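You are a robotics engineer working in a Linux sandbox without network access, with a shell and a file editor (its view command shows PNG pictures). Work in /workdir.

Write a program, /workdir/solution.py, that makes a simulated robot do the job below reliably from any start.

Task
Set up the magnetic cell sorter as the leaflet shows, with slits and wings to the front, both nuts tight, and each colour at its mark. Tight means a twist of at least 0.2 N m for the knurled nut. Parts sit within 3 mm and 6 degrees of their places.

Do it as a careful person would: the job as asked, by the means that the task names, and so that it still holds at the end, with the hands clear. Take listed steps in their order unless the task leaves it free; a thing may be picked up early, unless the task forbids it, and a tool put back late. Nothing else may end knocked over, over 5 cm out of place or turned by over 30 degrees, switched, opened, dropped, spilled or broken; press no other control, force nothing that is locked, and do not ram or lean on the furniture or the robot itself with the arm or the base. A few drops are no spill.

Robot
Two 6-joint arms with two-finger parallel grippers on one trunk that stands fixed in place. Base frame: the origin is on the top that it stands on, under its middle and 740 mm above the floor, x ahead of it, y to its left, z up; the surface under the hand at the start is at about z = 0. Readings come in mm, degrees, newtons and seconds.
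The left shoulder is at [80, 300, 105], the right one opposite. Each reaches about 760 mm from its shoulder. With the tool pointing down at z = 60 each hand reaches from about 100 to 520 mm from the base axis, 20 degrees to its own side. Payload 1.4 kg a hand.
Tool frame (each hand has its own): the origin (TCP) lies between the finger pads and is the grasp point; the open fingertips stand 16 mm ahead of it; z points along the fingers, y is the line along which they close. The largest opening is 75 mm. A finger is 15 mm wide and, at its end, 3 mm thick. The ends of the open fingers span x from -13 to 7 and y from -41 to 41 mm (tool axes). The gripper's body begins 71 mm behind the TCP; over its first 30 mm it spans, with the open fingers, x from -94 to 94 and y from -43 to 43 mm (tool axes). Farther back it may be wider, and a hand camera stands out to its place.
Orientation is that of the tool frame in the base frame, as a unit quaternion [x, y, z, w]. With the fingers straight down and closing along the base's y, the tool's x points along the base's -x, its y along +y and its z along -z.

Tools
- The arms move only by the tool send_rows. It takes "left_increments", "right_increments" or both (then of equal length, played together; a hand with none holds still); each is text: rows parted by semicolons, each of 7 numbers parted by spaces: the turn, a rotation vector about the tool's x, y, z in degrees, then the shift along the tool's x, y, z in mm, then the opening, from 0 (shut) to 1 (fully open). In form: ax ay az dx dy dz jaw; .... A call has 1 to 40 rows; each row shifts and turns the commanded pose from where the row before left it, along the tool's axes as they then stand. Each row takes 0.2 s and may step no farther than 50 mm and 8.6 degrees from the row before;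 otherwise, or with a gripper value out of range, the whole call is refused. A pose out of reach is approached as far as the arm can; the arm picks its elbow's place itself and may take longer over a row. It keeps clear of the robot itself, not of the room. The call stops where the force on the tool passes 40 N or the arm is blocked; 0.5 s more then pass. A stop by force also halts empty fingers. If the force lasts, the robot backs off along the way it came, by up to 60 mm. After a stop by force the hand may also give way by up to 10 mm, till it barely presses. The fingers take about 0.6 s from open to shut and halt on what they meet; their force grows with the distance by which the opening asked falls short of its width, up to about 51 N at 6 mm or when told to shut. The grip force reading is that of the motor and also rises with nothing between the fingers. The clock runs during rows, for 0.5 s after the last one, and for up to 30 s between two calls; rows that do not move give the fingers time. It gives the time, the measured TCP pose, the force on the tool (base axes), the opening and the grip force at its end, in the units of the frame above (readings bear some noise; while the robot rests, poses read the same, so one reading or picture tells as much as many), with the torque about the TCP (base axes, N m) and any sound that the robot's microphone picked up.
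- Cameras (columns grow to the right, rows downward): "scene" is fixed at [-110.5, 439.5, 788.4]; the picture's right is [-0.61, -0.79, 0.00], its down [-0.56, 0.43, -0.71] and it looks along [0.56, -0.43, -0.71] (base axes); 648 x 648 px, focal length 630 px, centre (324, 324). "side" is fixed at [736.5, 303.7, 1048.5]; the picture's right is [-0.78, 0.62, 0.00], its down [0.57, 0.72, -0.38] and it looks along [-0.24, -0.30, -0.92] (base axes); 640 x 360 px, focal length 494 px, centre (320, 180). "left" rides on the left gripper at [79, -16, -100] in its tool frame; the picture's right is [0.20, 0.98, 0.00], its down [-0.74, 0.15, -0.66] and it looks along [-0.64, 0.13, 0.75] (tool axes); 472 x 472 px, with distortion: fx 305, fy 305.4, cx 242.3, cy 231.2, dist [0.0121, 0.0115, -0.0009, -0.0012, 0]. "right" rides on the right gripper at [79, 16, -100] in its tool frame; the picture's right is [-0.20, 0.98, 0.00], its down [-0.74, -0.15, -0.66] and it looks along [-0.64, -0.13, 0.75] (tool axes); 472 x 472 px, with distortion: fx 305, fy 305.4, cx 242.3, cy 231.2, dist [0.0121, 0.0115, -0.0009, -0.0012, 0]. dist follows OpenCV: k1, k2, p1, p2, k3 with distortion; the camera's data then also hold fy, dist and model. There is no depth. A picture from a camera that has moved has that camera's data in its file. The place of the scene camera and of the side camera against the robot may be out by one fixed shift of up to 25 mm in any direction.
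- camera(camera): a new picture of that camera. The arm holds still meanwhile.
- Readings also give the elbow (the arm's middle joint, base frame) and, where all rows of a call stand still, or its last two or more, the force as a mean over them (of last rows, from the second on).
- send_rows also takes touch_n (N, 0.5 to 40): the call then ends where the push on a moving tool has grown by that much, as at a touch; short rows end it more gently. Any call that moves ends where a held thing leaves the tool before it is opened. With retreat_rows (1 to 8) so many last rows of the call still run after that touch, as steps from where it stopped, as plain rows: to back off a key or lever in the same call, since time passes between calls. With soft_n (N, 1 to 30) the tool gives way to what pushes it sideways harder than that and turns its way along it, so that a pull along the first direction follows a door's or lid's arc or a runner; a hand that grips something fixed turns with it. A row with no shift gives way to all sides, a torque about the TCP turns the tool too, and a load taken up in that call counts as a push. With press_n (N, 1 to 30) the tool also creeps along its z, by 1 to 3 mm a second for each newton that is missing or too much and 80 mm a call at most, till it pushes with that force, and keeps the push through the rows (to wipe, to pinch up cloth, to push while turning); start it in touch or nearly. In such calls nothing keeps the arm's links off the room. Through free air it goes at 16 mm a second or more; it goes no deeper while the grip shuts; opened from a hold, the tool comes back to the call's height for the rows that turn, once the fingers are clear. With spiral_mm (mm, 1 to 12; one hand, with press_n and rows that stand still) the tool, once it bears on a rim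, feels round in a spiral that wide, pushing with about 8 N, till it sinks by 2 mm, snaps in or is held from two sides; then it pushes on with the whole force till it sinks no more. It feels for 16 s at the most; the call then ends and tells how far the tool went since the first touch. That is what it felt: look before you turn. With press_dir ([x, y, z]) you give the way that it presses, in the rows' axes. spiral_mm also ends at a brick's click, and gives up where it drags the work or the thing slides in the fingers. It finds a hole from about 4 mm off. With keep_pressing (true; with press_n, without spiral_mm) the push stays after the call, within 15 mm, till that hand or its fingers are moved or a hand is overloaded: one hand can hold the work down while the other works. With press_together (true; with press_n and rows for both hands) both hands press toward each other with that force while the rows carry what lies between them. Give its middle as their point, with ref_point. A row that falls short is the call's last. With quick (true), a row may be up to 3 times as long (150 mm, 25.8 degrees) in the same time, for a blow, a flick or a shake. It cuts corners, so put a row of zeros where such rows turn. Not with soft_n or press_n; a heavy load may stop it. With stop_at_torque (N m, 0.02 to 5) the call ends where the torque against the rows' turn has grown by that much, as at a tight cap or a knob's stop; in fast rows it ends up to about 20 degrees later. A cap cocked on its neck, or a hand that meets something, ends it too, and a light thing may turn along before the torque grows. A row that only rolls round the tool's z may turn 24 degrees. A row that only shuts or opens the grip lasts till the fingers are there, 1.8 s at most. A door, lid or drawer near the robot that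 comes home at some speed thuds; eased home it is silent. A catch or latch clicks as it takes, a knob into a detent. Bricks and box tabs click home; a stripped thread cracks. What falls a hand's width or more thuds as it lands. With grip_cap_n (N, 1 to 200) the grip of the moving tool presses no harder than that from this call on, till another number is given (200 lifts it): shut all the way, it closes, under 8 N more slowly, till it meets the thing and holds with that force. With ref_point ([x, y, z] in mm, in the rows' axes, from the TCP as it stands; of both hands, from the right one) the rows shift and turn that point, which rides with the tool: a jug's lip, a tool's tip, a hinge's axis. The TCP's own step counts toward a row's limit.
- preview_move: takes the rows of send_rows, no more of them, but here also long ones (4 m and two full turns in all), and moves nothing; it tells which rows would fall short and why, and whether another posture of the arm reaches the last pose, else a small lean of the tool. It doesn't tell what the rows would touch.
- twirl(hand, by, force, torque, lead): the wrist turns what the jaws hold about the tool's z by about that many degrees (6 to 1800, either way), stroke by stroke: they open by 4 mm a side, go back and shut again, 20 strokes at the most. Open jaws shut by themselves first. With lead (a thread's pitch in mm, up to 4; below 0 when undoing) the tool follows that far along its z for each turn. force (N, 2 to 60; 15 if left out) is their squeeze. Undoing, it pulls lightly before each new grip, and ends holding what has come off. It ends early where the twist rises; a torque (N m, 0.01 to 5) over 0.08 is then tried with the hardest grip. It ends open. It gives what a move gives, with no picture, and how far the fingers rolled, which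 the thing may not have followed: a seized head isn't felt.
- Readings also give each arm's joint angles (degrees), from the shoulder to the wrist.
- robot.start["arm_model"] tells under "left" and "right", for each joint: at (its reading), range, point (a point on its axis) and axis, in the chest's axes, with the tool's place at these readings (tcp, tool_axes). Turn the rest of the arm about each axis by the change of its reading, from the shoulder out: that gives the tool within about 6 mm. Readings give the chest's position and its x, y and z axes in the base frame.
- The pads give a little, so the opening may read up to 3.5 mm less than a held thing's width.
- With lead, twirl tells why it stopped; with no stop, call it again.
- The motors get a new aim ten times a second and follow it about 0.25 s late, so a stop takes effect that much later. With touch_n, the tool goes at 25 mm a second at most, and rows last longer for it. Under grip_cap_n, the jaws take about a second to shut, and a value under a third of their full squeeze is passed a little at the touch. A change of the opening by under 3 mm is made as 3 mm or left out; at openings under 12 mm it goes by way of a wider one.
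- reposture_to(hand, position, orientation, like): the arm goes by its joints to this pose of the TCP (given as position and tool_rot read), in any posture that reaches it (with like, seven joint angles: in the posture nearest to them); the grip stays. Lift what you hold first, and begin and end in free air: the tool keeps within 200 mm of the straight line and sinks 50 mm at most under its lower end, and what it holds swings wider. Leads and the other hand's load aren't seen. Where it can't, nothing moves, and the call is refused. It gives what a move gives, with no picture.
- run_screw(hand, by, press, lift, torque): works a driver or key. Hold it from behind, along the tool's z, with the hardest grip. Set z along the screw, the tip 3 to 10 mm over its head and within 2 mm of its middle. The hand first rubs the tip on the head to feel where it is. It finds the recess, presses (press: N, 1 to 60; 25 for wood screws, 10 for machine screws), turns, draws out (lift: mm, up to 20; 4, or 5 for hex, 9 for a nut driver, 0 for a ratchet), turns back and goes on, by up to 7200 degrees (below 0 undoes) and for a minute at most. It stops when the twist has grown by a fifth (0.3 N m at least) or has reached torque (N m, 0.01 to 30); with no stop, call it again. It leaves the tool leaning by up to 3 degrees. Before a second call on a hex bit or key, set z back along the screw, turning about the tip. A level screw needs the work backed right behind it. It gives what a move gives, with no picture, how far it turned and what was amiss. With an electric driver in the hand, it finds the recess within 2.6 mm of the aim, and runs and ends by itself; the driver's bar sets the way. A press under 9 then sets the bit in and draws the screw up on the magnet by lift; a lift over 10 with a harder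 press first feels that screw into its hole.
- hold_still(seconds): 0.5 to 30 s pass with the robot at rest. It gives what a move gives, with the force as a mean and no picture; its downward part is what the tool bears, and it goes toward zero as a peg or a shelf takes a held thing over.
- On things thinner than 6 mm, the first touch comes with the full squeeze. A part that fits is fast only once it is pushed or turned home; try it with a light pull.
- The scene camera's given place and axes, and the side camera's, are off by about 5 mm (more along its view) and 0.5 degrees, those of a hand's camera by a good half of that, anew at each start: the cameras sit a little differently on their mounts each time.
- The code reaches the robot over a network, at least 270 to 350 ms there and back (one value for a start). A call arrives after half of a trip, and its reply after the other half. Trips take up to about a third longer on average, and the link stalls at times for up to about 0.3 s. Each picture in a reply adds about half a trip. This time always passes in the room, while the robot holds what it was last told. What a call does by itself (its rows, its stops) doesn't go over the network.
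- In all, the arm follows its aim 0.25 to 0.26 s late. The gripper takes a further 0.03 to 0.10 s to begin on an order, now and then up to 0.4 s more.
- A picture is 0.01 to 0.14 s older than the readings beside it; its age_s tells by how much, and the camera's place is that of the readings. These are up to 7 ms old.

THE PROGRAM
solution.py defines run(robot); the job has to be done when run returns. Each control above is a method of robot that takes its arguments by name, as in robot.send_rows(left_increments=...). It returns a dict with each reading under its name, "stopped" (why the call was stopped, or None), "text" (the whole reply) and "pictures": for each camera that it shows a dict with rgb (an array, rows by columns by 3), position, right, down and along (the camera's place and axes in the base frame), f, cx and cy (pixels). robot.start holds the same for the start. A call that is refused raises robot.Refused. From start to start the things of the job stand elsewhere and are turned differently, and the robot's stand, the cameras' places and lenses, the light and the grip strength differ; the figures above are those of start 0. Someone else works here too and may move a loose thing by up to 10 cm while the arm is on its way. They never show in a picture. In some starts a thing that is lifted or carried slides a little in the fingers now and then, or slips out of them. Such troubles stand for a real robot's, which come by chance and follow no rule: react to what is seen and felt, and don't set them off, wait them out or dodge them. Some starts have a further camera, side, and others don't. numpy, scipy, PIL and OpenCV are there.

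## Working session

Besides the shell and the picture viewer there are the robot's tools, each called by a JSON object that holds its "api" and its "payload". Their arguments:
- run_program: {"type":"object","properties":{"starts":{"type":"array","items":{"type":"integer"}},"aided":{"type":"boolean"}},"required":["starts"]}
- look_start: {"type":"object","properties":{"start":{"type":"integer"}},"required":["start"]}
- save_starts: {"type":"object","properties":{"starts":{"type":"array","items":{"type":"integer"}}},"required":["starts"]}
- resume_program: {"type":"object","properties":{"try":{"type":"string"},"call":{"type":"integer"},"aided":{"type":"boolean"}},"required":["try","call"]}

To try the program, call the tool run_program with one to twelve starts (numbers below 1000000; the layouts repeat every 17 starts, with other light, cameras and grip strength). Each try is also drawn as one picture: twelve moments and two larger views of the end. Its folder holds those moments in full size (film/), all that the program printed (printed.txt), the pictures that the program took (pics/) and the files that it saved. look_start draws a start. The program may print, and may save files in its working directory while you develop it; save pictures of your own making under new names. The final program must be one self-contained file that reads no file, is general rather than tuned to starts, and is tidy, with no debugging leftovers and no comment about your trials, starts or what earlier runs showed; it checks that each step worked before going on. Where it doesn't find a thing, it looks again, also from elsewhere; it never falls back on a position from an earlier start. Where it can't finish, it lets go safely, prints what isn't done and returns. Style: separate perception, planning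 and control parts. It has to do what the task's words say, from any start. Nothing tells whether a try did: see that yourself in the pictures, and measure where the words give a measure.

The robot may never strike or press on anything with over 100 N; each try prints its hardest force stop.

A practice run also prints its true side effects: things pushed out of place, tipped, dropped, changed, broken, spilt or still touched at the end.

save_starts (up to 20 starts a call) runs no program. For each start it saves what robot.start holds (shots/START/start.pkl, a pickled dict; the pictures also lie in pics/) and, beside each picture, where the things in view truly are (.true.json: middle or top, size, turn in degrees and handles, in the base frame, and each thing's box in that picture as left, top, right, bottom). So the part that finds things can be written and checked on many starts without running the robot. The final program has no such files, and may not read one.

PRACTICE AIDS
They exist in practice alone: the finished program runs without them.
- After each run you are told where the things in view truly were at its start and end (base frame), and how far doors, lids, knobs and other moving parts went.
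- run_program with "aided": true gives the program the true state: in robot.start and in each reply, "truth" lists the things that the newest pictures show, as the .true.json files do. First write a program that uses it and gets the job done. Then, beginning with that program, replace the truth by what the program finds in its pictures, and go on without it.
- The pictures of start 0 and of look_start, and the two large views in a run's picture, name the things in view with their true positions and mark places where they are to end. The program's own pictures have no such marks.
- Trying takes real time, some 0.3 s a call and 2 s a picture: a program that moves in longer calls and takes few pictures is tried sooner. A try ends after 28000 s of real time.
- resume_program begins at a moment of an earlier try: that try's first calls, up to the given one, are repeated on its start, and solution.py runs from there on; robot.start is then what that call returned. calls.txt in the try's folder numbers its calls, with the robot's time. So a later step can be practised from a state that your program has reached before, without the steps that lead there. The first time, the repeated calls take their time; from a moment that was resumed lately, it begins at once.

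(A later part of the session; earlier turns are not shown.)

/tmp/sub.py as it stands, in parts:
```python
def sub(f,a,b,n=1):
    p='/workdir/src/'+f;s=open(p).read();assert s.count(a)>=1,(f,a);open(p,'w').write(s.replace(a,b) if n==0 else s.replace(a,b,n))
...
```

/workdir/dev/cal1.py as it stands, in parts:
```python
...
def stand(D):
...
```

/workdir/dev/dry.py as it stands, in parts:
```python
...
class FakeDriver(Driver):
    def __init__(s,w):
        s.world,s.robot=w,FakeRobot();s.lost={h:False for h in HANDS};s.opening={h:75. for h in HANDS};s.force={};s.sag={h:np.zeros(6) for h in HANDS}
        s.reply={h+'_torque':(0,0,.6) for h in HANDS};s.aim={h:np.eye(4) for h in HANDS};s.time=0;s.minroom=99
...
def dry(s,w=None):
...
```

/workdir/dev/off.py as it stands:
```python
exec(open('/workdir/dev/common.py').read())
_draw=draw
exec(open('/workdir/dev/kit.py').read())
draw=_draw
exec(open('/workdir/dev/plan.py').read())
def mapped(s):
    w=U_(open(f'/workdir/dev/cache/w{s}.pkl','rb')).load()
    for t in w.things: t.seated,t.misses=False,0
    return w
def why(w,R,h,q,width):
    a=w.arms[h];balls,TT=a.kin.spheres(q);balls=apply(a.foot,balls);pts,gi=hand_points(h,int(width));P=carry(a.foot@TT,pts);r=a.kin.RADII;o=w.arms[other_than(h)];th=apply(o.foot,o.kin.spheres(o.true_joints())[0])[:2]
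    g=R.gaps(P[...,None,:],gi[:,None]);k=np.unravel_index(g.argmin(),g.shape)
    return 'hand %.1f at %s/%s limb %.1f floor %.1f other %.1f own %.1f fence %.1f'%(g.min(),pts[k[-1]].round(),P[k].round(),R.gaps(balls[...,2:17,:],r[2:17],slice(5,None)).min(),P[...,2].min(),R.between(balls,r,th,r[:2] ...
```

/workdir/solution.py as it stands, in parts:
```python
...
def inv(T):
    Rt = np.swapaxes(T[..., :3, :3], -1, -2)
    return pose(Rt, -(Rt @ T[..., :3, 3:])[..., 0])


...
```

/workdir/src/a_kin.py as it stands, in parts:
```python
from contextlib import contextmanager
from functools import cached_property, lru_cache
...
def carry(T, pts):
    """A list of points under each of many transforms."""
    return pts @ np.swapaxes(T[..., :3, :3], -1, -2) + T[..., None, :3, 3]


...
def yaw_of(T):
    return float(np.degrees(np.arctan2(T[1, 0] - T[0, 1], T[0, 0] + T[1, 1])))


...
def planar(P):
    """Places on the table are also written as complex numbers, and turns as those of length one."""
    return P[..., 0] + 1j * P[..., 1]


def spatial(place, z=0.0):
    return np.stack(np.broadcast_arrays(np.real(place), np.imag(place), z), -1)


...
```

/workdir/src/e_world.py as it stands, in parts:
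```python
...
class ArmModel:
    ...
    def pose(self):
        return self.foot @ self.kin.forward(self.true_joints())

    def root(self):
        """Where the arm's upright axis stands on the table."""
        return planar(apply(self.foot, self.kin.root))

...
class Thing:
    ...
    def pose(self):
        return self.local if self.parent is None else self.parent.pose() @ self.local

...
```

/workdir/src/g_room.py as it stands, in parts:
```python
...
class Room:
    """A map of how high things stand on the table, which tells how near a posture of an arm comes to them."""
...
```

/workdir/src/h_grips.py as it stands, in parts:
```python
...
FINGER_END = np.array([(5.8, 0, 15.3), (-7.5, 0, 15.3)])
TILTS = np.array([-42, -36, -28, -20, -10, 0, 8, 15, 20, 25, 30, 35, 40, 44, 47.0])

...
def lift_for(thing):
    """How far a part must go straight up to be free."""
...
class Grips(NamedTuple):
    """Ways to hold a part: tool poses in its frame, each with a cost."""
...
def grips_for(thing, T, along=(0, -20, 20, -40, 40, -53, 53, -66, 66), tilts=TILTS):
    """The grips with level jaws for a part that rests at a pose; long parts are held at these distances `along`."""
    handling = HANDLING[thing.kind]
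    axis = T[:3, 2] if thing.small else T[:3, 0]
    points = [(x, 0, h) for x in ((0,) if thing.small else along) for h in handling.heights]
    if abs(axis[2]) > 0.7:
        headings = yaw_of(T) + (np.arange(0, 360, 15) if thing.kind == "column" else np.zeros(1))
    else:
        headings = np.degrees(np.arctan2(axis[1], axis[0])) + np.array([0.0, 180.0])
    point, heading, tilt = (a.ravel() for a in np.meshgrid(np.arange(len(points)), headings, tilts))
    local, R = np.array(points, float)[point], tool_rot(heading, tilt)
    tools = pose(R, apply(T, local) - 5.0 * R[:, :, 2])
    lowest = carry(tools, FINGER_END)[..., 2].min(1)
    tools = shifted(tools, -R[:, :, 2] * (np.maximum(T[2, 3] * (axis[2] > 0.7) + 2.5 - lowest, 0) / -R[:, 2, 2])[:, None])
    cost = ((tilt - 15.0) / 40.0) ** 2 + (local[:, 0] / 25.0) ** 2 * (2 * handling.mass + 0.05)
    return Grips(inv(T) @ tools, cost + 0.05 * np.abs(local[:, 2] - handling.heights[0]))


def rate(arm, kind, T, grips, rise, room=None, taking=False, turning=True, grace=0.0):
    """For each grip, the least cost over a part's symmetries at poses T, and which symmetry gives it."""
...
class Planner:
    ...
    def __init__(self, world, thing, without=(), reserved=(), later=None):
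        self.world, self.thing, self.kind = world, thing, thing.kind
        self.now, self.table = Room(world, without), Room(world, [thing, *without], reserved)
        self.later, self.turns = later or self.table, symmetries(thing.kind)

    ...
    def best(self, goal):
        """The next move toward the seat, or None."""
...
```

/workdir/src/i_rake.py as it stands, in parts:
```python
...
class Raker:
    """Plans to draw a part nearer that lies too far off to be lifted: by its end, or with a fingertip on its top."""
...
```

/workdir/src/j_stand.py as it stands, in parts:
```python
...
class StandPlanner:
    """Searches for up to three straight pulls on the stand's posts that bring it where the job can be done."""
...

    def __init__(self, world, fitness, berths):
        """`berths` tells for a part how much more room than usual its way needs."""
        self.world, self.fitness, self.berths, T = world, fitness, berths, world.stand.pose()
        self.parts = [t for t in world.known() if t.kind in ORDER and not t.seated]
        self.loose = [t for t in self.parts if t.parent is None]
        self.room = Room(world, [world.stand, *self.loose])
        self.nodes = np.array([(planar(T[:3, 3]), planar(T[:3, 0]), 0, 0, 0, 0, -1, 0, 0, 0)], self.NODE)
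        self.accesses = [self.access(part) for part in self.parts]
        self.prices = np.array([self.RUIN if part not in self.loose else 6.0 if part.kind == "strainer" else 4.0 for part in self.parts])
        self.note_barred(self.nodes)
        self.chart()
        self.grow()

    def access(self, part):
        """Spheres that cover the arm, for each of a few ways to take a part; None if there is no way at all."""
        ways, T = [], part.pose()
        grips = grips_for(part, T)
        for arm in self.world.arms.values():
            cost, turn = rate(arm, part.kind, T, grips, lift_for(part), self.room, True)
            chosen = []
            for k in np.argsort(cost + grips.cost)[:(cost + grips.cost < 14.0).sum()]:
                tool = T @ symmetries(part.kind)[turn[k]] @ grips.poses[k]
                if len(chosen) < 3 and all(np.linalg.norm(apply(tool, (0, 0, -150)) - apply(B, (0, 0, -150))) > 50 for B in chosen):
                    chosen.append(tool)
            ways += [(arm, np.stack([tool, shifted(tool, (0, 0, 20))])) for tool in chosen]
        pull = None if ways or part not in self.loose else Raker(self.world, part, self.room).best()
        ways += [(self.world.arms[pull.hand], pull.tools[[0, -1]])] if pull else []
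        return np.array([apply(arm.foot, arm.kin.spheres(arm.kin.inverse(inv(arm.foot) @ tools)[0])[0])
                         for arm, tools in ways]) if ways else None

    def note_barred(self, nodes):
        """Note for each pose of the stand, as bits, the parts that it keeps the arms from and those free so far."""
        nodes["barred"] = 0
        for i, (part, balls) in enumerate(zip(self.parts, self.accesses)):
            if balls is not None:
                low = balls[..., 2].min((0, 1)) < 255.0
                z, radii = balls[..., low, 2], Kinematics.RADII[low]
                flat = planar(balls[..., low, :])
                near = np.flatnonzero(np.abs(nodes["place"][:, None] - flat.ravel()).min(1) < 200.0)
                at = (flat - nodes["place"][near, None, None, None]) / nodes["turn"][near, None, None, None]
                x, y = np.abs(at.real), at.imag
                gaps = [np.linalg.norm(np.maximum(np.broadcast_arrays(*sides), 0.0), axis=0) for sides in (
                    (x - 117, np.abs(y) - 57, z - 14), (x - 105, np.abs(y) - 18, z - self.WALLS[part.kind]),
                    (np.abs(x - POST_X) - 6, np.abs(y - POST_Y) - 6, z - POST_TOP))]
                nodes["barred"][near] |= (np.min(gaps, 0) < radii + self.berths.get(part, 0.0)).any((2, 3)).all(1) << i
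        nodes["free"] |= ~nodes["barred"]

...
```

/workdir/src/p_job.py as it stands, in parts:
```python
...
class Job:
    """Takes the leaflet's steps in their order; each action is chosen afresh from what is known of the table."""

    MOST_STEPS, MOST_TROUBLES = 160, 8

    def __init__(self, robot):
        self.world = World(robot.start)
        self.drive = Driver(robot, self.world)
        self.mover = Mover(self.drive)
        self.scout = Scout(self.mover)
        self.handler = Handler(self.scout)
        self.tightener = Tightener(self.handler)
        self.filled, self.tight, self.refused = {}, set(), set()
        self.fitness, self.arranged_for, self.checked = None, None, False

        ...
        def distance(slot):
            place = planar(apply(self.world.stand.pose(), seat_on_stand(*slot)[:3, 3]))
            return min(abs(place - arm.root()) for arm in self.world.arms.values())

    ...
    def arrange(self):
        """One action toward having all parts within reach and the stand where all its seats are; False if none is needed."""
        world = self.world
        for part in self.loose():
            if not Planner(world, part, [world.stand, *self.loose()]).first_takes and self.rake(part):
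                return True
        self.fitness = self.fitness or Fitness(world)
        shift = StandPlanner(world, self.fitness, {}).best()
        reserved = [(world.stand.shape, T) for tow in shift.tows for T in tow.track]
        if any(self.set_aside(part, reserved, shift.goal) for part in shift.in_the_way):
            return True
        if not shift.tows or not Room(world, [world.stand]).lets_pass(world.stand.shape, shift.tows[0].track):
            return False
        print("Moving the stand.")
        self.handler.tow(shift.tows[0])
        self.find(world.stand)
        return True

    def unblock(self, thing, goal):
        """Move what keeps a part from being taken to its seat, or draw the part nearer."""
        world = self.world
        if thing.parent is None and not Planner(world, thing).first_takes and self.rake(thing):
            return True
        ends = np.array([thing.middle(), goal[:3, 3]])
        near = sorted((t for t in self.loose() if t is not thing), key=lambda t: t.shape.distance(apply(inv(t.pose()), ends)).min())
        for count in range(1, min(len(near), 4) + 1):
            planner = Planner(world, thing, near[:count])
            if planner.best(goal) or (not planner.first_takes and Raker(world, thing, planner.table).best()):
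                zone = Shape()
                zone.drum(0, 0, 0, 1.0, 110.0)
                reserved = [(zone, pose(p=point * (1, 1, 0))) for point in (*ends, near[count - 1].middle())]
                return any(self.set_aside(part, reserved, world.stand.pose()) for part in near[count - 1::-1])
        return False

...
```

```bash
cd /workdir && cat src/f_find.py
```

```text
# ------------------------------------------------ perception: finding things

def resting(shift, turn):
    """The doubt about a thing that lies flat on its support."""
    return (shift, shift, 0.1, 0.05, 0.05, turn)


class Finder:
    """Finds things anywhere on the table, from views whose cameras are roughly known."""

    REGION = np.array([[-120.0, -760.0], [1000.0, 560.0]])
    MIDDLE = {"tube": 55.5, "strainer": 18.0, "nut": 10.0}
    TUBE_FOOT, COLUMN_FOOT = 4.0, 5.0
    PRINTS = {"red": ((135, 209), (0, 116), (-134, 27), (1, 218), (-133, 118), (134, 115), (0, 34)),
              "purple": ((135, 48), (-133, 151), (1, 61))}

    def __init__(self, world):
        self.world = world

    @staticmethod
    def on_level(view, uv, z):
        """Where the rays of pixels meet a level plane; far away for those that do not."""
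        d = view.picture.rays(uv) @ view.T[:3, :3].T
        return view.T[:3, 3] + d * (z - view.T[2, 3]) / np.minimum(d[..., 2:], -1e-3)

    def patches(self, view, colour, z, least, most):
        """Middles of the patches of a colour that would measure least to most mm across at a height."""
        found = []
        for blob in view.picture.blobs(colour, 0.25, 5):
            uv = (blob.min(0) + blob.max(0)) / 2
            p = self.on_level(view, uv, z)
            size = np.ptp(blob, axis=0).max() * apply(inv(view.T), p)[2] / view.picture.f[0]
            if least < size < most and self.inside(p):
                found.append(p)
        return found

    def inside(self, p):
        return bool((p[:2] > self.REGION[0]).all() and (p[:2] < self.REGION[1]).all())

    # -- large things, each from one view

    def beam_guesses(self, view, thing):
        colour, length, top = ("red", 158.0, RACK_TOP) if thing.kind == "rack" else ("purple", 224.0, BAR_TOP)
        for blob in view.picture.blobs(colour, 0.25, 80):
            points = self.on_level(view, blob[::len(blob) // 1500 + 1], 0.7 * top)[:, :2]
            (x, y), (a, b), yaw = cv2.minAreaRect(points.astype(np.float32))
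            a, b, yaw = (a, b, yaw) if a > b else (b, a, yaw + 90)
            if 0.5 * length < a < 1.2 * length + 50 and 22 < b < 110 and self.inside(np.array([x, y])):
                for along in (0,) if a > length - 8 else (-(length - a) / 2, (length - a) / 2):
                    for turn in (0, 180) if thing.kind == "bar" else (0,):
                        yield flat_pose(x, y, yaw) @ flat_pose(along, 0, turn), thing.shape

    def stand_guesses(self, view):
        """The four marks lie in a row; they also tell the order of the colours."""
        marks = [(c, p) for c in COLOURS for p in self.patches(view, c, BASE_TOP, 9, 36)]
        for first, a in marks:
            for last, b in marks:
                if first != last and abs(np.linalg.norm(b - a) - 3 * PITCH) < 18:
                    between = [[c for c, p in marks if np.linalg.norm(p - a - (b - a) * k / 3) < 8] for k in (1, 2)]
                    if all(between) and len({first, last, between[0][0], between[1][0]}) == 4:
                        row = flat_pose(*(a + b)[:2] / 2, np.degrees(np.arctan2(*(b - a)[1::-1])))
                        yield row @ pose(p=(0, 40.8, 0)), stand_shape((first, between[0][0], between[1][0], last))

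    def large(self, view, thing, screens):
        """The best match for the stand, the rack or the bar anywhere in a view, or None."""
        best, own = None, thing.shape
        for guess, thing.shape in list(self.stand_guesses(view) if thing.kind == "stand" else self.beam_guesses(view, thing)):
            fit = self.world.fit(view, thing, screens, guess, resting(5, 3))
            if fit.quality > 0.62 and fit.count > 30 and (best is None or fit.score() > best.score()):
                best = fit
        thing.shape = own
        return best

    # -- other things, from several views

    def judge(self, thing, guess, sigma, views, most=6):
        """Refine a guessed pose over the nearest views; gives the mean quality, the pose and the fits."""
        turn = adjoint(pose(guess[:3, :3].T))
        S, fits = turn @ np.diag(np.square(sigma, dtype=float)) @ turn.T, []
        middle = apply(guess, thing.shape.ball()[0])
        for view in sorted(views, key=lambda v: np.linalg.norm(v.T[:3, 3] - middle) / v.picture.f[0]):
            A = inv(view.T) @ guess
            if len(fits) < most and view.picture.sees(apply(A, thing.shape.ball()[0]), -40):
                fit = Fit(view.picture, thing.shape, A, S + np.diag([0.5] * 3 + [0] * 3),
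                          self.world.shown(view, thing, view.screens))
                if fit.share > 0.45:
                    fits.append(fit)
                    if fit.quality > 0.5:
                        guess = view.T @ fit.A
                        S = S @ np.linalg.inv(np.eye(6) + 0.3 * fit.likelihood()[0] @ S)
        return (sum(f.quality for f in fits) / (len(fits) + 0.3)), guess, fits

    def spots(self, views, colour, z, size):
        """Places at a height where the views agree on a small patch of a colour, best first."""
        seen = [[p for p in self.patches(v, colour, z, 0.35 * size, 1.7 * size)
                 if self.world.clear(v.picture, v.screens, apply(inv(v.T), p[None]))[0]] for v in views]
        ranked = []
        for p in [p for some in seen for p in some]:
            near = [min(some, key=lambda s: np.linalg.norm(s - p)) if some else None for some in seen]
            agree = [q is not None and np.linalg.norm(q - p) < 9 for q in near]
            against = sum(self.world.clear(v.picture, v.screens, apply(inv(v.T), p[None]))[0]
                          for v, yes in zip(views, agree) if not yes)
            ranked.append((sum(agree) - 0.5 * against, np.mean([q for q, yes in zip(near, agree) if yes], 0)))
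        best = []
        for score, p in sorted(ranked, key=lambda r: -r[0]):
            if score > 0 and all(np.linalg.norm(p - q) > 14 for q in best):
                best.append(p)
        return best

    def postures(self, thing, views, foot=0.0, lying=True):
        """(quality, pose) for the places where a small coloured thing may stand or lie, best first."""
        colour, middle = thing.colour or "brass", self.MIDDLE[thing.kind]
        radius = thing.shape.drums[0][4]
        found = []
        for p in self.spots(views, colour, foot + middle, 27)[:5]:
            quality, T, _ = self.judge(thing, pose(p=(p[0], p[1], foot)), resting(3, 0.1), views)
            found.append((quality, T))
        if lying:
            for p in self.spots(views, colour, radius, 27)[:5]:
                tries = [flat_pose(p[0], p[1], yaw, radius) @ pose(axis_rot(1, 90)) @ pose(p=(0, 0, -middle))
                         for yaw in range(0, 360, 30)]
                T = max((self.judge(thing, T, (3, 3, 0.2, 0.3, 0.3, 12), views, 2)[:2] for T in tries), key=lambda r: r[0])[1]
                quality, T, _ = self.judge(thing, T, (2, 2, 0.3, 1, 1, 6), views)
                found.append((quality - (0.15 if thing.kind == "nut" else 0.03), T))
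        return sorted(found, key=lambda r: -r[0])

    def slab_guesses(self, thing, views, count=4):
        """Poses where the views, laid onto the height of a holder's top, show a light oblong of its size."""
        cell, (lo, hi) = 4.0, (thing.shape.corners.min(0), thing.shape.corners.max(0))
        grid = np.stack(np.meshgrid(*[np.arange(a, b, cell) for a, b in self.REGION.T], [hi[2]], indexing="ij"), -1)[:, :, 0]
        total, shown = np.zeros((2,) + grid.shape[:2], np.float32), np.full(grid.shape[:2], 1.0, np.float32)
        for view in views:
            X = apply(inv(view.T), grid)
            ok = self.world.clear(view.picture, view.screens, X[::3, ::3].reshape(-1, 3)).reshape(X[::3, ::3].shape[:2])
            ok = cv2.erode(np.kron(ok, np.ones((3, 3), np.uint8))[:len(X), :X.shape[1]], np.ones((5, 5)))
            light = cv2.GaussianBlur(view.picture.sample(view.picture.project(X).clip(-9, 9999)).min(-1), (0, 0), 0.7)
            slope = np.array(np.gradient(light))
            total += ok * slope / (np.hypot(*slope) + 8.0)
            shown += ok
        slope, rim = total / shown, thing.shape.points[thing.shape.points[:, 11] > 0]
        found, half = [], int(hi[0] / cell) + 4
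        for yaw in range(0, 180, 3):
            R = axis_rot(2, yaw)
            at = ((rim[:, :3] - (lo + hi) / 2) @ R.T / cell).round().astype(int) + half
            kernels = np.zeros((2, 2 * half + 1, 2 * half + 1), np.float32)
            for k in (0, 1):
                np.add.at(kernels[k], (at[:, 0], at[:, 1]), -(rim[:, 6:9] @ R.T)[:, k])
            score = sum(cv2.filter2D(slope[k], -1, kernels[k]) for k in (0, 1))
            for _ in range(3):
                i, j = np.unravel_index(score.argmax(), score.shape)
                found.append((score[i, j], flat_pose(*grid[i, j, :2], yaw)))
                score[max(i - 8, 0):i + 9, max(j - 8, 0):j + 9] = 0
        best = []
        for _, T in sorted(found, key=lambda r: -r[0]):
            if len(best) < count and all(np.linalg.norm(T[:3, 3] - B[:3, 3]) > 25 for B in best):
                best.append(T)
        return [T @ pose(p=-(lo + hi) / 2 * (1, 1, 0)) for T in best]

    def leaflet_guesses(self, views, count=4):
        """Poses that lay the leaflet's red and purple drawings onto patches of these colours."""
        marks = {colour: np.array([on_leaflet(*at) for at in places]) for colour, places in self.PRINTS.items()}
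        turns, guesses = axis_rot(2, np.arange(0, 360, 6)), []
        for colour, points in marks.items():
            for point in points[:3]:
                for p in self.spots(views, colour, point[2], 40)[:4]:
                    guesses.append(pose(turns, (p - turns @ point) * (1, 1, 0)))
        if not guesses:
            return []
        guesses, score = np.concatenate(guesses), 0
        for view in views:
            A = inv(view.T) @ guesses
            facing = inv(A)[:, 1, 3] < 0.58 * inv(A)[:, 2, 3] - 50
            for colour, points in marks.items():
                apart = cv2.distanceTransform((~view.picture.mask(colour, 0.2)).astype(np.uint8), cv2.DIST_L2, 3)
                X = carry(A, points)
                miss = view.picture.sample(view.picture.project(X).clip(-9, 9999), apart) * X[..., 2] / view.picture.f[0]
                score = score + (view.picture.sees(X) * facing[:, None] * (np.exp(-(miss / 12) ** 2) - 0.3)).sum(1)
        return guesses[np.argsort(-score)[:count]]

    # -- the whole table

    def settle(self, views):
        for view in views:
            self.world.recall(view)
            view.screens = self.world.screens(view)

    def track_large(self, view):
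        """Find or follow the stand, the bar and the rack, and with them correct the view's camera."""
        world, seen = self.world, False
        for thing in (world.stand, world.bar, world.rack):
            if world.observe(view, [thing]).get(thing):
                seen = True
                continue
            fit = self.large(view, thing, world.screens(view))
            if fit is None:
                continue
            if not thing.known:
                T = view.T @ fit.A
                thing.shape = fit.shape
                thing.put(None, flat_pose(*T[:2, 3], yaw_of(T)), resting(60, 20))
            if world.plausible(view, thing, fit):
                world.accept(view, thing, fit)
                seen = True
        return seen

    def find_small(self, things, views):
        """Give each of these tubes, strainers and nuts the best place that nothing else has taken."""
        offers = []
        for thing in things:
            thing.local = None
        self.settle(views)
        for key in {(t.kind, t.colour) for t in things}:
            alike = [t for t in things if (t.kind, t.colour) == key]
            foot = self.TUBE_FOOT if key[0] == "tube" else 0.0
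            offers += [(quality, T, alike) for quality, T in self.postures(alike[0], views, foot)]
        for quality, T, alike in sorted(offers, key=lambda offer: -offer[0]):
            thing = next((t for t in alike if not t.known), None)
            if thing is not None and quality > 0.5:
                middle = apply(T, (0, 0, self.MIDDLE[thing.kind]))
                if all(t.shape.distance(apply(inv(t.pose()), middle)) > 3 for t in self.world.known()
                       if t.small or thing.kind != "tube"):
                    thing.put(None, T, resting(2, 0.1) if T[2, 2] > 0.7 else (2, 2, 0.5, 2, 2, 5))

    def find_fixture(self, thing, guesses, views, sigma, least=0.6):
        rough = [self.judge(thing, T, sigma, views, 3)[:2] for T in guesses]
        fine = [self.judge(thing, T, resting(2, 1), views, 8) for _, T in sorted(rough, key=lambda r: -r[0])[:4]]
        quality, T, _ = max(fine, key=lambda r: r[0], default=(0, None, None))
        if quality > least:
            thing.put(None, T, resting(2, 1))
            self.settle(views)

    def slot(self, index, foot):
        return pose(p=(slot_x(index, HOLDER_PITCH), 0, foot))

    def find_columns(self, views):
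        """The columns stand off the middle of their holder, which tells its front."""
        holder, columns = self.world.column_holder, self.world.columns
        self.find_fixture(holder, self.slab_guesses(holder, views), views, resting(3, 2))
        if holder.known:
            ways = (holder.local, holder.local @ flat_pose(0, 2 * holder.shape.ball()[0][1], 180))
            merit = [sum(self.judge(columns[0], T @ self.slot(i, self.COLUMN_FOOT), resting(0.7, 0.1), views, 8)[0]
                         for i in range(4)) for T in ways]
            holder.put(None, ways[np.argmax(merit)], resting(2, 1))
            for i, column in enumerate(columns):
                column.put(holder, self.slot(i, self.COLUMN_FOOT), (0.3, 0.3, 0.1, 0.4, 0.4, 1.5))

    def find_tubes(self, views):
        """Find the holder, by its tubes if they show well, and tell which colour stands in which hole."""
        holder, tubes = self.world.tube_holder, self.world.tubes
        at = np.array([p[:2] for t in tubes for p in self.spots(views, t.colour, self.TUBE_FOOT + self.MIDDLE["tube"], 27)[:1]])
        guesses = self.slab_guesses(holder, views)
        if len(at) == 4:
            along = np.linalg.svd(at - at.mean(0))[2][0]
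            guesses.append(flat_pose(*at.mean(0), np.degrees(np.arctan2(along[1], along[0]))))
        best = (2.0, None, None)
        for guess in guesses:
            quality, T, _ = self.judge(holder, guess, resting(3, 2), views, 8)
            if quality > 0.3:
                merit = np.array([[self.colour_share(t, T @ self.slot(i, self.TUBE_FOOT), views) for i in range(4)] for t in tubes])
                rows, holes = linear_sum_assignment(-merit)
                best = max(best, (quality + merit[rows, holes].sum(), T, holes), key=lambda r: r[0])
        if best[1] is not None:
            holder.put(None, best[1], resting(2, 1))
            for tube, hole in zip(tubes, best[2]):
                tube.put(holder, self.slot(hole, self.TUBE_FOOT), (0.3, 0.3, 0.1, 0.7, 0.7, 0.1))

    def colour_share(self, thing, T, views):
        """In what share of the views that show it the middle of a thing has its colour."""
        hits = []
        for view in views:
            X = apply(inv(view.T) @ T, [(0, 0, self.MIDDLE[thing.kind])])
            if self.world.clear(view.picture, view.screens, X, thing)[0]:
                x, y = view.picture.project(X)[0].round().astype(int)
                hits.append(view.picture.mask(thing.colour, 0.2)[y - 2:y + 3, x - 2:x + 3].any())
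        return sum(hits) / (len(hits) + 0.3)

    def find_rest(self, views):
        world = self.world
        self.settle(views)
        if not world.leaflet.known:
            self.find_fixture(world.leaflet, self.leaflet_guesses(views), views, resting(7, 4), 0.45)
        if not world.column_holder.known:
            self.find_columns(views)
        if not world.tube_holder.known:
            self.find_tubes(views)
        if not world.spare_holder.known:
            self.settle(views)
            self.find_fixture(world.spare_holder, self.slab_guesses(world.spare_holder, views), views, resting(3, 2))
        self.find_small([t for t in world.tubes + world.strainers + world.nuts if not t.known], views)

    def build(self, views):
        """Work out the cameras' errors and the places of all things from the views of a survey."""
        world = self.world
        for view in views:
            world.recall(view)
            world.sight_fingers(view)
        waiting = sorted(views, key=lambda v: v.name in HANDS)
        for _ in range(2):
            waiting = [view for view in waiting if not self.track_large(view)]
        self.find_rest(views)
        for camera in world.cameras.values():
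            camera.forget()
        for thing in world.known():
            if thing.parent is None and thing.local[2, 2] > 0.7:
                thing.put(None, thing.local, resting(8, 3))
        for view in views:
            world.recall(view)
            world.sight_fingers(view)
        for things in ([world.stand, world.bar, world.rack, world.column_holder, world.tube_holder, world.spare_holder],
                       world.tubes + world.strainers + world.nuts):
            for view in views:
                world.observe(view, things)
        self.chart(views)

    def chart(self, views):
        """The table reaches at least round the things, and between their extremes as far as it looks bare."""
        world = self.world
        self.settle(views)
        for thing in world.known():
            corners = apply(thing.pose(), thing.shape.corners)
            world.claim(corners, 5.0 if thing is world.leaflet else 90.0)
            world.table = np.vstack([world.table, corners])
        lo, hi = world.table.min(0), world.table.max(0)
        grid = np.stack(np.meshgrid(np.arange(lo[0], hi[0], 20.0), np.arange(lo[1], hi[1], 20.0), [0.0]), -1).reshape(-1, 3)
        points, votes = grid[:, None] + 25.0 * axis_rot(2, [0, 90, 180, 270])[:, :, 0], 0
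        for view in views:
            X = apply(inv(view.T), points)
            rgb = view.picture.sample(view.picture.project(X).clip(-9, 9999)) / Picture.GREY
            bare = (np.abs(rgb.mean(-1) - 1.0) < 0.3) & (np.ptp(rgb, axis=-1) < 0.1)
            votes = votes + world.clear(view.picture, view.screens, X.reshape(-1, 3)).reshape(bare.shape) * np.where(bare, 1, -1)
        world.table = np.vstack([world.table, grid[(votes > 0).all(1)]])
        world.table = world.table[ConvexHull(world.table[:, :2]).vertices]
        world.claim(world.table, 5.0)

    # -- things that have moved

    def votes(self, thing, views):
        """In how many more of the views a thing shows at its believed place than is missed there."""
        verdicts = []
        for view in views:
            self.world.recall(view)
            verdicts.append(self.world.fit(view, thing, self.world.screens(view)).verdict(thing.small))
        return verdicts.count(True) - verdicts.count(False)

    def recognise(self, thing, views, guesses):
        """Whether a thing shows where it is believed to be or, if it is lost, at one of these (support, pose) pairs."""
        if thing.known:
            return self.votes(thing, views) > 0
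        for support, local in guesses:
            thing.put(support, local, resting(1.0, 1.5))
            if self.votes(thing, views) > 0:
                return True
        thing.parent = thing.local = None
        return False

    def find_large(self, thing, views):
        found = []
        for view in views:
            self.world.recall(view)
            fit = self.large(view, thing, view.screens)
            found += [(fit.score(), view.T @ fit.A, fit.shape)] if fit else []
        if found:
            _, T, thing.shape = max(found, key=lambda r: r[0])
            thing.put(None, flat_pose(*T[:2, 3], yaw_of(T)), resting(4, 2))

    def find_holder(self, holder, views):
        """Find a holder that has been pushed; it is taken to have turned by less than a right angle."""
        before, middle = holder.local, holder.shape.ball()[0]
        guesses = [T for T in self.slab_guesses(holder, views, 8) if np.linalg.norm(T[:3, 3] - before[:3, 3]) < 130.0]
        guesses = [T if T[:3, 0] @ before[:3, 0] > 0 else T @ flat_pose(0, 2 * middle[1], 180) for T in guesses]
        self.find_fixture(holder, guesses, views, resting(3, 2))

    def seek(self, thing, views):
        """Search the views for a thing; gives whether it was found. If not, the belief stays as it was."""
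        world, parent, local = self.world, thing.parent, thing.local
        before = thing.pose() if thing.known else None
        self.settle(views)
        if thing.kind in ("stand", "rack", "bar"):
            self.find_large(thing, views)
        elif before is None and thing.kind not in ("strainer", "nut"):
            self.find_rest(views)
        elif thing.kind in self.MIDDLE:
            self.find_small([thing], views)
        elif thing.kind.endswith("holder"):
            self.find_holder(thing, views)
        if thing.known and thing.local is not local:
            for view in views:
                world.observe(view, [thing])
            if self.votes(thing, views) > 0:
                if parent is not None and np.abs(thing.pose()[:3, 2:] - before[:3, 2:]).max() < 3.0:
                    thing.put(parent, local, resting(0.7, 0.5))
                thing.seated, thing.misses = thing.seated and thing.parent is not None, 0
                return True
        if local is None:
            thing.local = None
        else:
            thing.put(parent, local, resting(1.0, 0.5))
        return False
```

```bash
cd /workdir && cat dev/sub.py && python - <<'E'
exec(open('/workdir/dev/sub.py').read())
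sub('h_grips','''        self.now, self.table = Room(world, without), Room(world, [thing, *without], reserved)
''','''        self.now = Room(world, [thing, *without])
        self.table = Room(world, [thing, *without], reserved) if reserved else self.now
''')
sub('h_grips','''    return Grips(inv(T) @ tools, cost + 0.05 * np.abs(local[:, 2] - handling.heights[0]))
''','''    tools = inv(T) @ tools
    clear = (thing.shape.distance(carry(tools, HAND_ENDS[:, :3])) > HAND_ENDS[:, 3]).all(1)
    return Grips(tools[clear], (cost + 0.05 * np.abs(local[:, 2] - handling.heights[0]))[clear])
''')
sub('h_grips','''TILTS = np''','''HAND_ENDS = np.array([(86, 0, -108, 26), (-87, 0, -62, 8), (-45, 0, -62, 8)], float)
TILTS = np''')
sub('j_stand','''        self.accesses = [self.access(part) for part in self.parts]
''','''        bare = Room(world, [world.stand, *self.parts])
        self.accesses = [self.access(part, bare) for part in self.parts]
''')
sub('j_stand','def access(self, part):','def access(self, part, room):')
sub('j_stand','lift_for(part), self.room, True)','lift_for(part), room, True)')
sub('j_stand','Raker(self.world, part, self.room).best()','Raker(self.world, part, room).best()')
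sub('j_stand','''    def __init__(self, world, fitness, berths):
        """`berths` tells for a part how much more room than usual its way needs."""
        self.world, self.fitness, self.berths, T = world, fitness, berths, world.stand.pose()
''','''    def __init__(self, world, fitness):
        self.world, self.fitness, T = world, fitness, world.stand.pose()
''')
sub('j_stand','radii + self.berths.get(part, 0.0))','radii)')
sub('p_job','StandPlanner(world, self.fitness, {})','StandPlanner(world, self.fitness)')
sub('p_job','''            if planner.best(goal) or (not planner.first_takes and Raker(world, thing, planner.table).best()):
''','''            if planner.best(goal) or (thing.parent is None and not planner.first_takes and Raker(world, thing, planner.now).best()):
''')
sub('p_job','''        world = self.world
        gone = [''','''        world = self.world
        self.asides[part] += 1
        if self.asides[part] > self.MOST_ASIDES:
            return False
        gone = [''')
sub('p_job','MOST_STEPS, MOST_TROUBLES = 160, 8','MOST_STEPS, MOST_TROUBLES, MOST_ASIDES = 160, 8, 4')
sub('p_job','self.filled, self.tight, self.refused = {}, set(), set()','self.filled, self.tight, self.refused, self.asides = {}, set(), set(), Counter()')
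sub('a_kin','from contextlib','from collections import Counter\nfrom contextlib')
E
export OMP_NUM_THREADS=1; (timeout 560 python dev/dry.py 0 2 4 6 8 10 > /tmp/dryA.txt 2>&1 &) ; timeout 560 python dev/dry.py 1 3 5 7 9 13 > /tmp/dryB.txt 2>&1; sleep 5; grep -v "^    \|^Taking\|^Tightening" /tmp/dryA.txt /tmp/dryB.txt | cut -d: -f2- | head -120
```

```text
def sub(f,a,b,n=1):
    p='/workdir/src/'+f;s=open(p).read();assert s.count(a)>=1,(f,a);open(p,'w').write(s.replace(a,b) if n==0 else s.replace(a,b,n))
def cut(f,a,b,new):
    """replace from the start of a up to the start of b (None: end of file)"""
    p='/workdir/src/'+f;s=open(p).read();i=s.index(a);j=len(s) if b is None else s.index(b,i+1);open(p,'w').write(s[:i]+new+s[j:])
Drawing the rack nearer.
Drawing the nut nearer.
Drawing the bar nearer.
Setting the orange strainer aside.
Drawing the bar nearer.
Laying the bar down for another grip.
   stroke left 120.0 tilt 44
Laying the nut down for another grip.
   stroke left 136.0 tilt 35
Setting the blue strainer aside.
Setting the green strainer aside.
Setting the green strainer aside.
Setting the green strainer aside.
Setting the green strainer aside.
Setting the green strainer aside.
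Setting the green strainer aside.
Setting the green strainer aside.
Setting the green strainer aside.
Setting the green strainer aside.
Setting the green strainer aside.
Setting the green strainer aside.
Setting the green strainer aside.
Setting the green strainer aside.
Setting the green strainer aside.
Setting the green strainer aside.
Setting the green strainer aside.
Setting the green strainer aside.
Setting the green strainer aside.
Setting the green strainer aside.
Setting the green strainer aside.
Setting the green strainer aside.
Setting the green strainer aside.
Setting the green strainer aside.
Setting the green strainer aside.
Setting the green strainer aside.
Setting the green strainer aside.
Setting the green strainer aside.
Setting the green strainer aside.
Setting the green strainer aside.
Setting the green strainer aside.
Setting the green strainer aside.
Setting the green strainer aside.
Setting the green strainer aside.
Setting the green strainer aside.
Setting the green strainer aside.
Setting the green strainer aside.
Setting the green strainer aside.
Setting the green strainer aside.
Setting the green strainer aside.
Setting the green strainer aside.
Setting the green strainer aside.
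Setting the green strainer aside.
Setting the green strainer aside.
Setting the green strainer aside.
Setting the green strainer aside.
Setting the green strainer aside.
Setting the green strainer aside.
Setting the green strainer aside.
Setting the green strainer aside.
Setting the green strainer aside.
Setting the green strainer aside.
Setting the green strainer aside.
Setting the green strainer aside.
Setting the green strainer aside.
Setting the green strainer aside.
Setting the green strainer aside.
Setting the green strainer aside.
Setting the green strainer aside.
Setting the green strainer aside.
Setting the green strainer aside.
Setting the green strainer aside.
Setting the green strainer aside.
Setting the green strainer aside.
Setting the green strainer aside.
Setting the green strainer aside.
Setting the green strainer aside.
Setting the green strainer aside.
Setting the green strainer aside.
Setting the green strainer aside.
Setting the green strainer aside.
Setting the green strainer aside.
Setting the green strainer aside.
Setting the green strainer aside.
Setting the green strainer aside.
Setting the green strainer aside.
Setting the green strainer aside.
Setting the green strainer aside.
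Setting the green strainer aside.
Setting the green strainer aside.
Setting the green strainer aside.
Setting the green strainer aside.
Setting the green strainer aside.
Setting the green strainer aside.
Setting the green strainer aside.
Setting the green strainer aside.
Setting the green strainer aside.
Setting the green strainer aside.
Setting the green strainer aside.
Setting the green strainer aside.
Setting the green strainer aside.
Setting the green strainer aside.
Setting the green strainer aside.
Setting the green strainer aside.
Setting the green strainer aside.
Setting the green strainer aside.
Setting the green strainer aside.
Setting the green strainer aside.
Setting the green strainer aside.
Setting the green strainer aside.
Setting the green strainer aside.
Setting the green strainer aside.
Setting the green strainer aside.
Setting the green strainer aside.
Setting the green strainer aside.
Setting the green strainer aside.
Setting the green strainer aside.
Setting the green strainer aside.
Setting the green strainer aside.
Setting the green strainer aside.
Setting the green strainer aside.Traceback (most recent call last):
  File "<stdin>", line 2, in <module>
  File "<string>", line 2, in sub
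FileNotFoundError: [Errno 2] No such file or directory: '/workdir/src/h_grips'
```

```bash
cd /workdir && pkill -f dev/dry.py; sed -i "s#p='/workdir/src/'+f;#p='/workdir/src/'+f.replace('.py','')+'.py';#" dev/sub.py && python - <<'E' && echo edited
exec(open('/workdir/dev/sub.py').read())
sub('h_grips','''        self.now, self.table = Room(world, without), Room(world, [thing, *without], reserved)
''','''        self.now = Room(world, [thing, *without])
        self.table = Room(world, [thing, *without], reserved) if reserved else self.now
''')
sub('h_grips','''    return Grips(inv(T) @ tools, cost + 0.05 * np.abs(local[:, 2] - handling.heights[0]))
''','''    tools = inv(T) @ tools
    clear = (thing.shape.distance(carry(tools, HAND_ENDS[:, :3])) > HAND_ENDS[:, 3]).all(1)
    return Grips(tools[clear], (cost + 0.05 * np.abs(local[:, 2] - handling.heights[0]))[clear])
''')
sub('h_grips','''TILTS = np''','''HAND_ENDS = np.array([(86, 0, -108, 26), (-87, 0, -62, 8), (-45, 0, -62, 8)], float)
TILTS = np''')
sub('j_stand','''        self.accesses = [self.access(part) for part in self.parts]
''','''        bare = Room(world, [world.stand, *self.parts])
        self.accesses = [self.access(part, bare) for part in self.parts]
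''')
sub('j_stand','def access(self, part):','def access(self, part, room):')
sub('j_stand','lift_for(part), self.room, True)','lift_for(part), room, True)')
sub('j_stand','Raker(self.world, part, self.room).best()','Raker(self.world, part, room).best()')
sub('j_stand','''    def __init__(self, world, fitness, berths):
        """`berths` tells for a part how much more room than usual its way needs."""
        self.world, self.fitness, self.berths, T = world, fitness, berths, world.stand.pose()
''','''    def __init__(self, world, fitness):
        self.world, self.fitness, T = world, fitness, world.stand.pose()
''')
sub('j_stand','radii + self.berths.get(part, 0.0))','radii)')
sub('p_job','StandPlanner(world, self.fitness, {})','StandPlanner(world, self.fitness)')
sub('p_job','''            if planner.best(goal) or (not planner.first_takes and Raker(world, thing, planner.table).best()):
''','''            if planner.best(goal) or (thing.parent is None and not planner.first_takes and Raker(world, thing, planner.now).best()):
''')
sub('p_job','''        world = self.world
        gone = [''','''        world = self.world
        self.asides[part] += 1
        if self.asides[part] > self.MOST_ASIDES:
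            return False
        gone = [''')
sub('p_job','MOST_STEPS, MOST_TROUBLES = 160, 8','MOST_STEPS, MOST_TROUBLES, MOST_ASIDES = 160, 8, 4')
sub('p_job','self.filled, self.tight, self.refused = {}, set(), set()','self.filled, self.tight, self.refused, self.asides = {}, set(), set(), Counter()')
sub('a_kin','from contextlib','from collections import Counter\nfrom contextlib')
E
cat > dev/dryall.sh <<'E'
#!/bin/bash
# dry-run layouts on two cores; short report
cd /workdir; export OMP_NUM_THREADS=1
printf "%s\n" "$@" | xargs -P 2 -I{} sh -c 'timeout 280 python -u dev/dry.py {} > /tmp/dry{}.txt 2>&1'
for s in "$@"; do echo "--- $s"; grep -v "^    [lr]\|^Taking\|^Tightening" /tmp/dry$s.txt | uniq -c | sed 's/^ *1 //' | head -30; done
E
chmod +x dev/dryall.sh; dev/dryall.sh 0 1 2 3
```

```text
edited
--- 0
Drawing the rack nearer.
Drawing the nut nearer.
Moving the stand.
Laying the bar down for another grip.
   stroke right 136.0 tilt 47
   stroke left 136.0 tilt 40
Laying the yellow strainer down for another grip.
/workdir/dev/dry.py:32: RuntimeWarning: invalid value encountered in arccos
  T=t.pose()@g;print('   ',h,t.middle()[:2].round(),'tilt %.0f'%np.degrees(np.arccos(-T[2,2])));_pick(s,h,t,g)
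The sorter is set up.
== layout 0 robot time 980 cpu 21
--- 1
Drawing the bar nearer.
Drawing the nut nearer.
      2 Moving the stand.
Laying the rack down for another grip.
Laying the bar down for another grip.
   stroke right 120.0 tilt 44
   stroke right 132.0 tilt 35
Laying the yellow strainer down for another grip.
/workdir/dev/dry.py:32: RuntimeWarning: invalid value encountered in arccos
  T=t.pose()@g;print('   ',h,t.middle()[:2].round(),'tilt %.0f'%np.degrees(np.arccos(-T[2,2])));_pick(s,h,t,g)
The sorter is set up.
== layout 1 robot time 1027 cpu 21
--- 2
Drawing the bar nearer.
Setting the rack aside.
      2 Moving the stand.
Laying the bar down for another grip.
Laying the nut down for another grip.
   stroke left 112.0 tilt 47
   stroke right 128.0 tilt 44
The sorter is set up.
== layout 2 robot time 1036 cpu 25
--- 3
Drawing the bar nearer.
Drawing the nut nearer.
Setting the orange strainer aside.
Moving the stand.
Laying the rack down for another grip.
Laying the bar down for another grip.
   stroke left 112.0 tilt 44
   stroke right 136.0 tilt 35
      2 Trouble: no column can be brought to its seat.
   !! room -0.3
Trouble: no column can be brought to its seat.
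   !! room -2.7
Trouble: no column can be brought to its seat.
   !! room -0.3
Trouble: no column can be brought to its seat.
   !! room -2.7
Trouble: no column can be brought to its seat.
   !! room -0.3
Trouble: no column can be brought to its seat.
   !! room -2.7
Trouble: no column can be brought to its seat.
   !! room -0.3
Giving up: no column can be brought to its seat.
Not done: column 4, column 3, column 2, column 1, strainer 4, strainer 3, strainer 2, strainer 1.
== layout 3 robot time 798 cpu 36
```

```bash
cd /workdir && dev/dryall.sh 4 5 6 7 8 9 10 13 | grep -v "RuntimeWarning\|T=t.pose"
```

```text
--- 4
Drawing the bar nearer.
      2 Drawing the nut nearer.
Moving the stand.
Laying the bar down for another grip.
   stroke right 112.0 tilt 40
   stroke right 136.0 tilt 35
The sorter is set up.
== layout 4 robot time 981 cpu 18
--- 5
Drawing the bar nearer.
      2 Drawing the nut nearer.
Setting the rack aside.
Setting the blue strainer aside.
      3 Moving the stand.
Laying the bar down for another grip.
   stroke right 112.0 tilt 35
   stroke right 136.0 tilt 30
The sorter is set up.
== layout 5 robot time 1076 cpu 34
--- 6
      2 Moving the stand.
Laying the rack down for another grip.
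   stroke right 96.0 tilt 47
Drawing the nut nearer.
   stroke right 116.0 tilt 20
The sorter is set up.
== layout 6 robot time 1017 cpu 22
--- 7
Drawing the rack nearer.
Setting the bar aside.
      3 Moving the stand.
      3 Drawing the nut nearer.
Laying the rack down for another grip.
   stroke left 128.0 tilt 44
   stroke left 120.0 tilt 25
The sorter is set up.
== layout 7 robot time 1058 cpu 33
--- 8
      2 Moving the stand.
Laying the rack down for another grip.
   stroke left 96.0 tilt 47
Drawing the nut nearer.
Laying the nut down for another grip.
   stroke left 136.0 tilt 40
The sorter is set up.
== layout 8 robot time 1004 cpu 24
--- 9
   stroke left 136.0 tilt 47
   stroke left 136.0 tilt 35
      3 Trouble: no column can be brought to its seat.
   !! room -1.1
      2 Trouble: no column can be brought to its seat.
   !! room -1.1
      2 Trouble: no column can be brought to its seat.
   !! room -1.1
Trouble: no column can be brought to its seat.
Giving up: no column can be brought to its seat.
Not done: column 3, column 4, strainer 1, strainer 2, strainer 3, strainer 4.
== layout 9 robot time 715 cpu 19
--- 10
Drawing the nut nearer.
Setting the rack aside.
      3 Moving the stand.
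Laying the bar down for another grip.
Trouble: there is no free way.
   stroke right 128.0 tilt 47
   stroke left 136.0 tilt 40
Laying the orange strainer down for another grip.
The sorter is set up.
== layout 10 robot time 1064 cpu 30
--- 13
Laying the bar down for another grip.
   stroke right 136.0 tilt 47
   stroke right 124.0 tilt 30
The sorter is set up.
== layout 13 robot time 879 cpu 14
```

View /tmp/dry3.png

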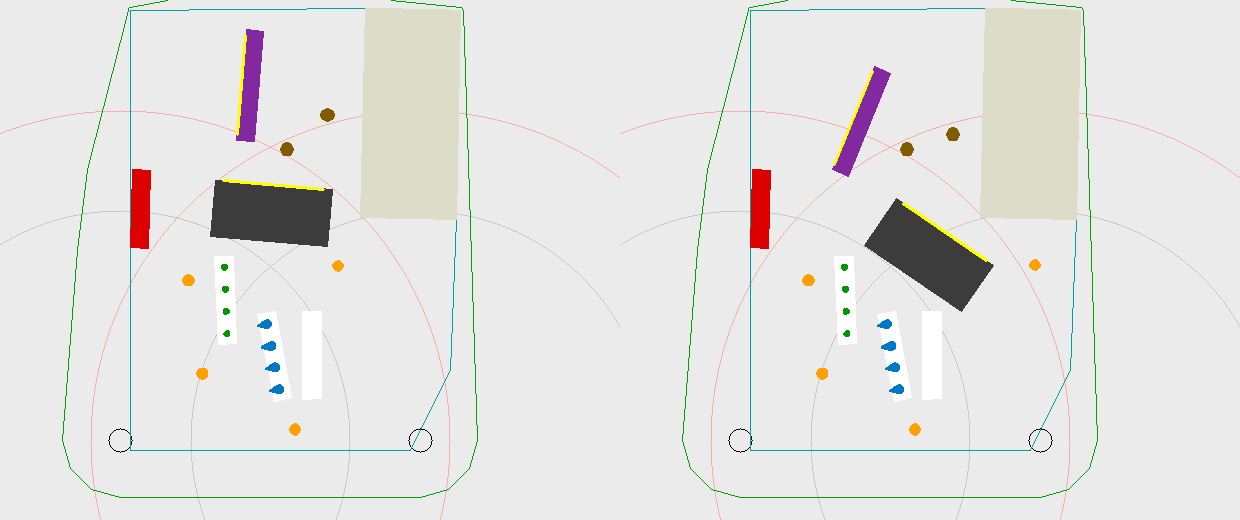

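```bash
cd /workdir && cat > /tmp/c1.py <<'E'
exec(open('/workdir/dev/off.py').read())
np.set_printoptions(linewidth=200,precision=0,suppress=True)
for s in (3,9):
    w=mapped(s);print('layout',s,'holder yaw',yaw_of(w.column_holder.pose()),'stand',w.stand.pose()[:2,3],yaw_of(w.stand.pose()))
    for c in w.columns:
        room=Room(w,[c,w.stand,w.rack,w.bar,*w.strainers,*w.tubes]);T=c.pose();g=grips_for(c,T)
        for h,a in w.arms.items():
            cost,_=rate(a,'column',T,g,lift_for(c),room,True);ok=np.isfinite(cost);tools=T@g.poses
            head=np.degrees(np.arctan2(-tools[:,0,1],tools[:,1,1]));tilt=np.degrees(np.arcsin(-tools[:,2,0]))
            print(' ',T[:2,3],h,'r %.0f'%abs(planar(T[:3,3])-a.root()),' '.join('%d:[%d..%d]'%(t,head[ok&(abs(tilt-t)<.5)].min(),head[ok&(abs(tilt-t)<.5)].max()) for t in (-20,0,8,15,20,25,30,35,40,44,47) if (ok&(abs(tilt-t)<.5)).any()))
a=w.arms['right'];c=w.columns[0];g=grips_for(c,np.eye(4))
for r in (300,350,400,450,500,550,600):
    T=pose(p=spatial(a.root()+r,97));cost,_=rate(a,'column',T,g,57);ok=np.isfinite(cost);tools=T@g.poses
    head=np.degrees(np.arctan2(-tools[:,0,1],tools[:,1,1]));tilt=np.degrees(np.arcsin(-tools[:,2,0]))
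    print('put r',r,' '.join('%d:[%d..%d]'%(t,head[ok&(abs(tilt-t)<.5)].min(),head[ok&(abs(tilt-t)<.5)].max()) for t in (-20,0,8,15,20,25,30,35,40,44,47) if (ok&(abs(tilt-t)<.5)).any()))
E
OMP_NUM_THREADS=1 python /tmp/c1.py
```

```text
layout 3 holder yaw -169.32131301120148 stand [514.  -3.] 85.11875185182977
  [292.   6.] left r 371 -20:[40..70] 0:[-169..55] 8:[-139..40] 15:[-139..25] 20:[-139..25] 25:[-124..25] 30:[-124..25] 35:[-124..25] 40:[-124..-79] 44:[-124..-79] 47:[-124..-79]
  [292.   6.] right r 382 -20:[-64..-49] 0:[-64..-34] 8:[-34..85] 15:[-34..115] 20:[-19..115] 25:[-19..130] 30:[-4..130] 35:[-4..130] 40:[100..130] 44:[100..130] 47:[100..130]
  [248.  -2.] left r 353 0:[-169..25] 8:[-154..40] 15:[-139..25] 20:[-139..25] 25:[-139..25] 30:[-4..25] 35:[-79..10] 40:[-79..10] 44:[-79..-79] 47:[-79..-79]
  [248.  -2.] right r 351 0:[-4..175] 8:[-19..160] 15:[-19..115] 20:[-19..100] 25:[-19..40] 30:[-4..25] 35:[-4..100] 40:[10..100] 44:[100..100] 47:[100..100]
  [205. -10.] left r 341 -20:[-169..-169] 0:[-169..175] 8:[-169..40] 15:[-154..25] 20:[-154..25] 25:[-154..10] 30:[10..10] 35:[-79..-79] 40:[-79..-79] 44:[-79..-79] 47:[-79..-79]
  [205. -10.] right r 323 -20:[-169..-169] 0:[-4..175] 8:[-19..175] 15:[-19..160] 20:[-19..100] 25:[-19..25] 30:[25..25] 35:[25..100] 40:[100..100] 44:[100..100] 47:[100..100]
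  [162. -18.] left r 333 0:[-169..175] 8:[-169..175] 15:[-169..25] 20:[-154..-64] 25:[-154..-64] 30:[-154..-49] 35:[-154..-49] 40:[-79..-49] 44:[-79..-49] 47:[-49..-49]
  [162. -18.] right r 298 0:[-169..175] 8:[-19..175] 15:[40..175] 20:[40..160] 25:[40..85] 30:[40..85] 35:[40..100] 40:[40..100] 44:[100..100]
layout 9 holder yaw 177.06086449604163 stand [359. 100.] 89.77939115487487
  [230.   2.] left r 343 -20:[27..57] 0:[-167..57] 8:[-167..57] 15:[-152..27] 20:[-152..27] 25:[-137..27] 30:[-137..12] 35:[-137..12] 40:[-137..-92] 44:[-137..-92] 47:[-137..-92]
  [230.   2.] right r 341 -20:[-62..-32] 0:[-47..177] 8:[-47..177] 15:[-32..147] 20:[-17..147] 25:[-17..147] 30:[-17..147] 35:[-17..132] 40:[87..132] 44:[87..132] 47:[87..132]
  [186.   4.] left r 321 0:[-167..177] 8:[-167..177] 15:[-167..27] 20:[-152..27] 25:[-152..-32] 35:[-92..-92] 40:[-92..-92] 44:[-92..-92] 47:[-92..-92]
  [186.   4.] right r 325 0:[-32..177] 8:[-32..177] 15:[-32..162] 20:[-17..162] 25:[-17..147] 30:[-17..-17] 35:[87..87] 40:[87..87] 44:[87..87] 47:[87..87]
  [142.   6.] left r 304 0:[177..177] 8:[-167..177] 15:[-167..-77] 20:[-167..-92] 25:[-152..-92] 35:[-92..-92] 40:[-92..-92]
  [142.   6.] right r 315 0:[-32..177] 8:[-167..177] 15:[72..177] 20:[87..162] 25:[87..162] 30:[162..162] 35:[87..162] 40:[87..87]
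  [98.  8.] left r 293 35:[-167..-167]
  [98.  8.] right r 310 0:[87..87] 8:[102..102] 35:[162..162] 40:[162..162]
put r 300 20:[-30..29] 25:[-45..45] 30:[-45..45] 35:[-45..45] 40:[-59..59] 44:[-59..59] 47:[-59..59]
put r 350 20:[-14..14] 25:[-45..45] 30:[-45..45] 35:[-45..45] 40:[-59..59] 44:[-59..59] 47:[-59..59]
put r 400 25:[-30..29] 30:[-45..45] 35:[-45..45] 40:[-45..45] 44:[-59..59] 47:[-59..59]
put r 450 30:[-30..29] 35:[-45..45] 40:[-45..45] 44:[-45..45] 47:[-45..45]
put r 500 35:[-14..14] 40:[-30..29] 44:[-45..45] 47:[-45..45]
put r 550 44:[0..0] 47:[-14..14]
put r 600 
```

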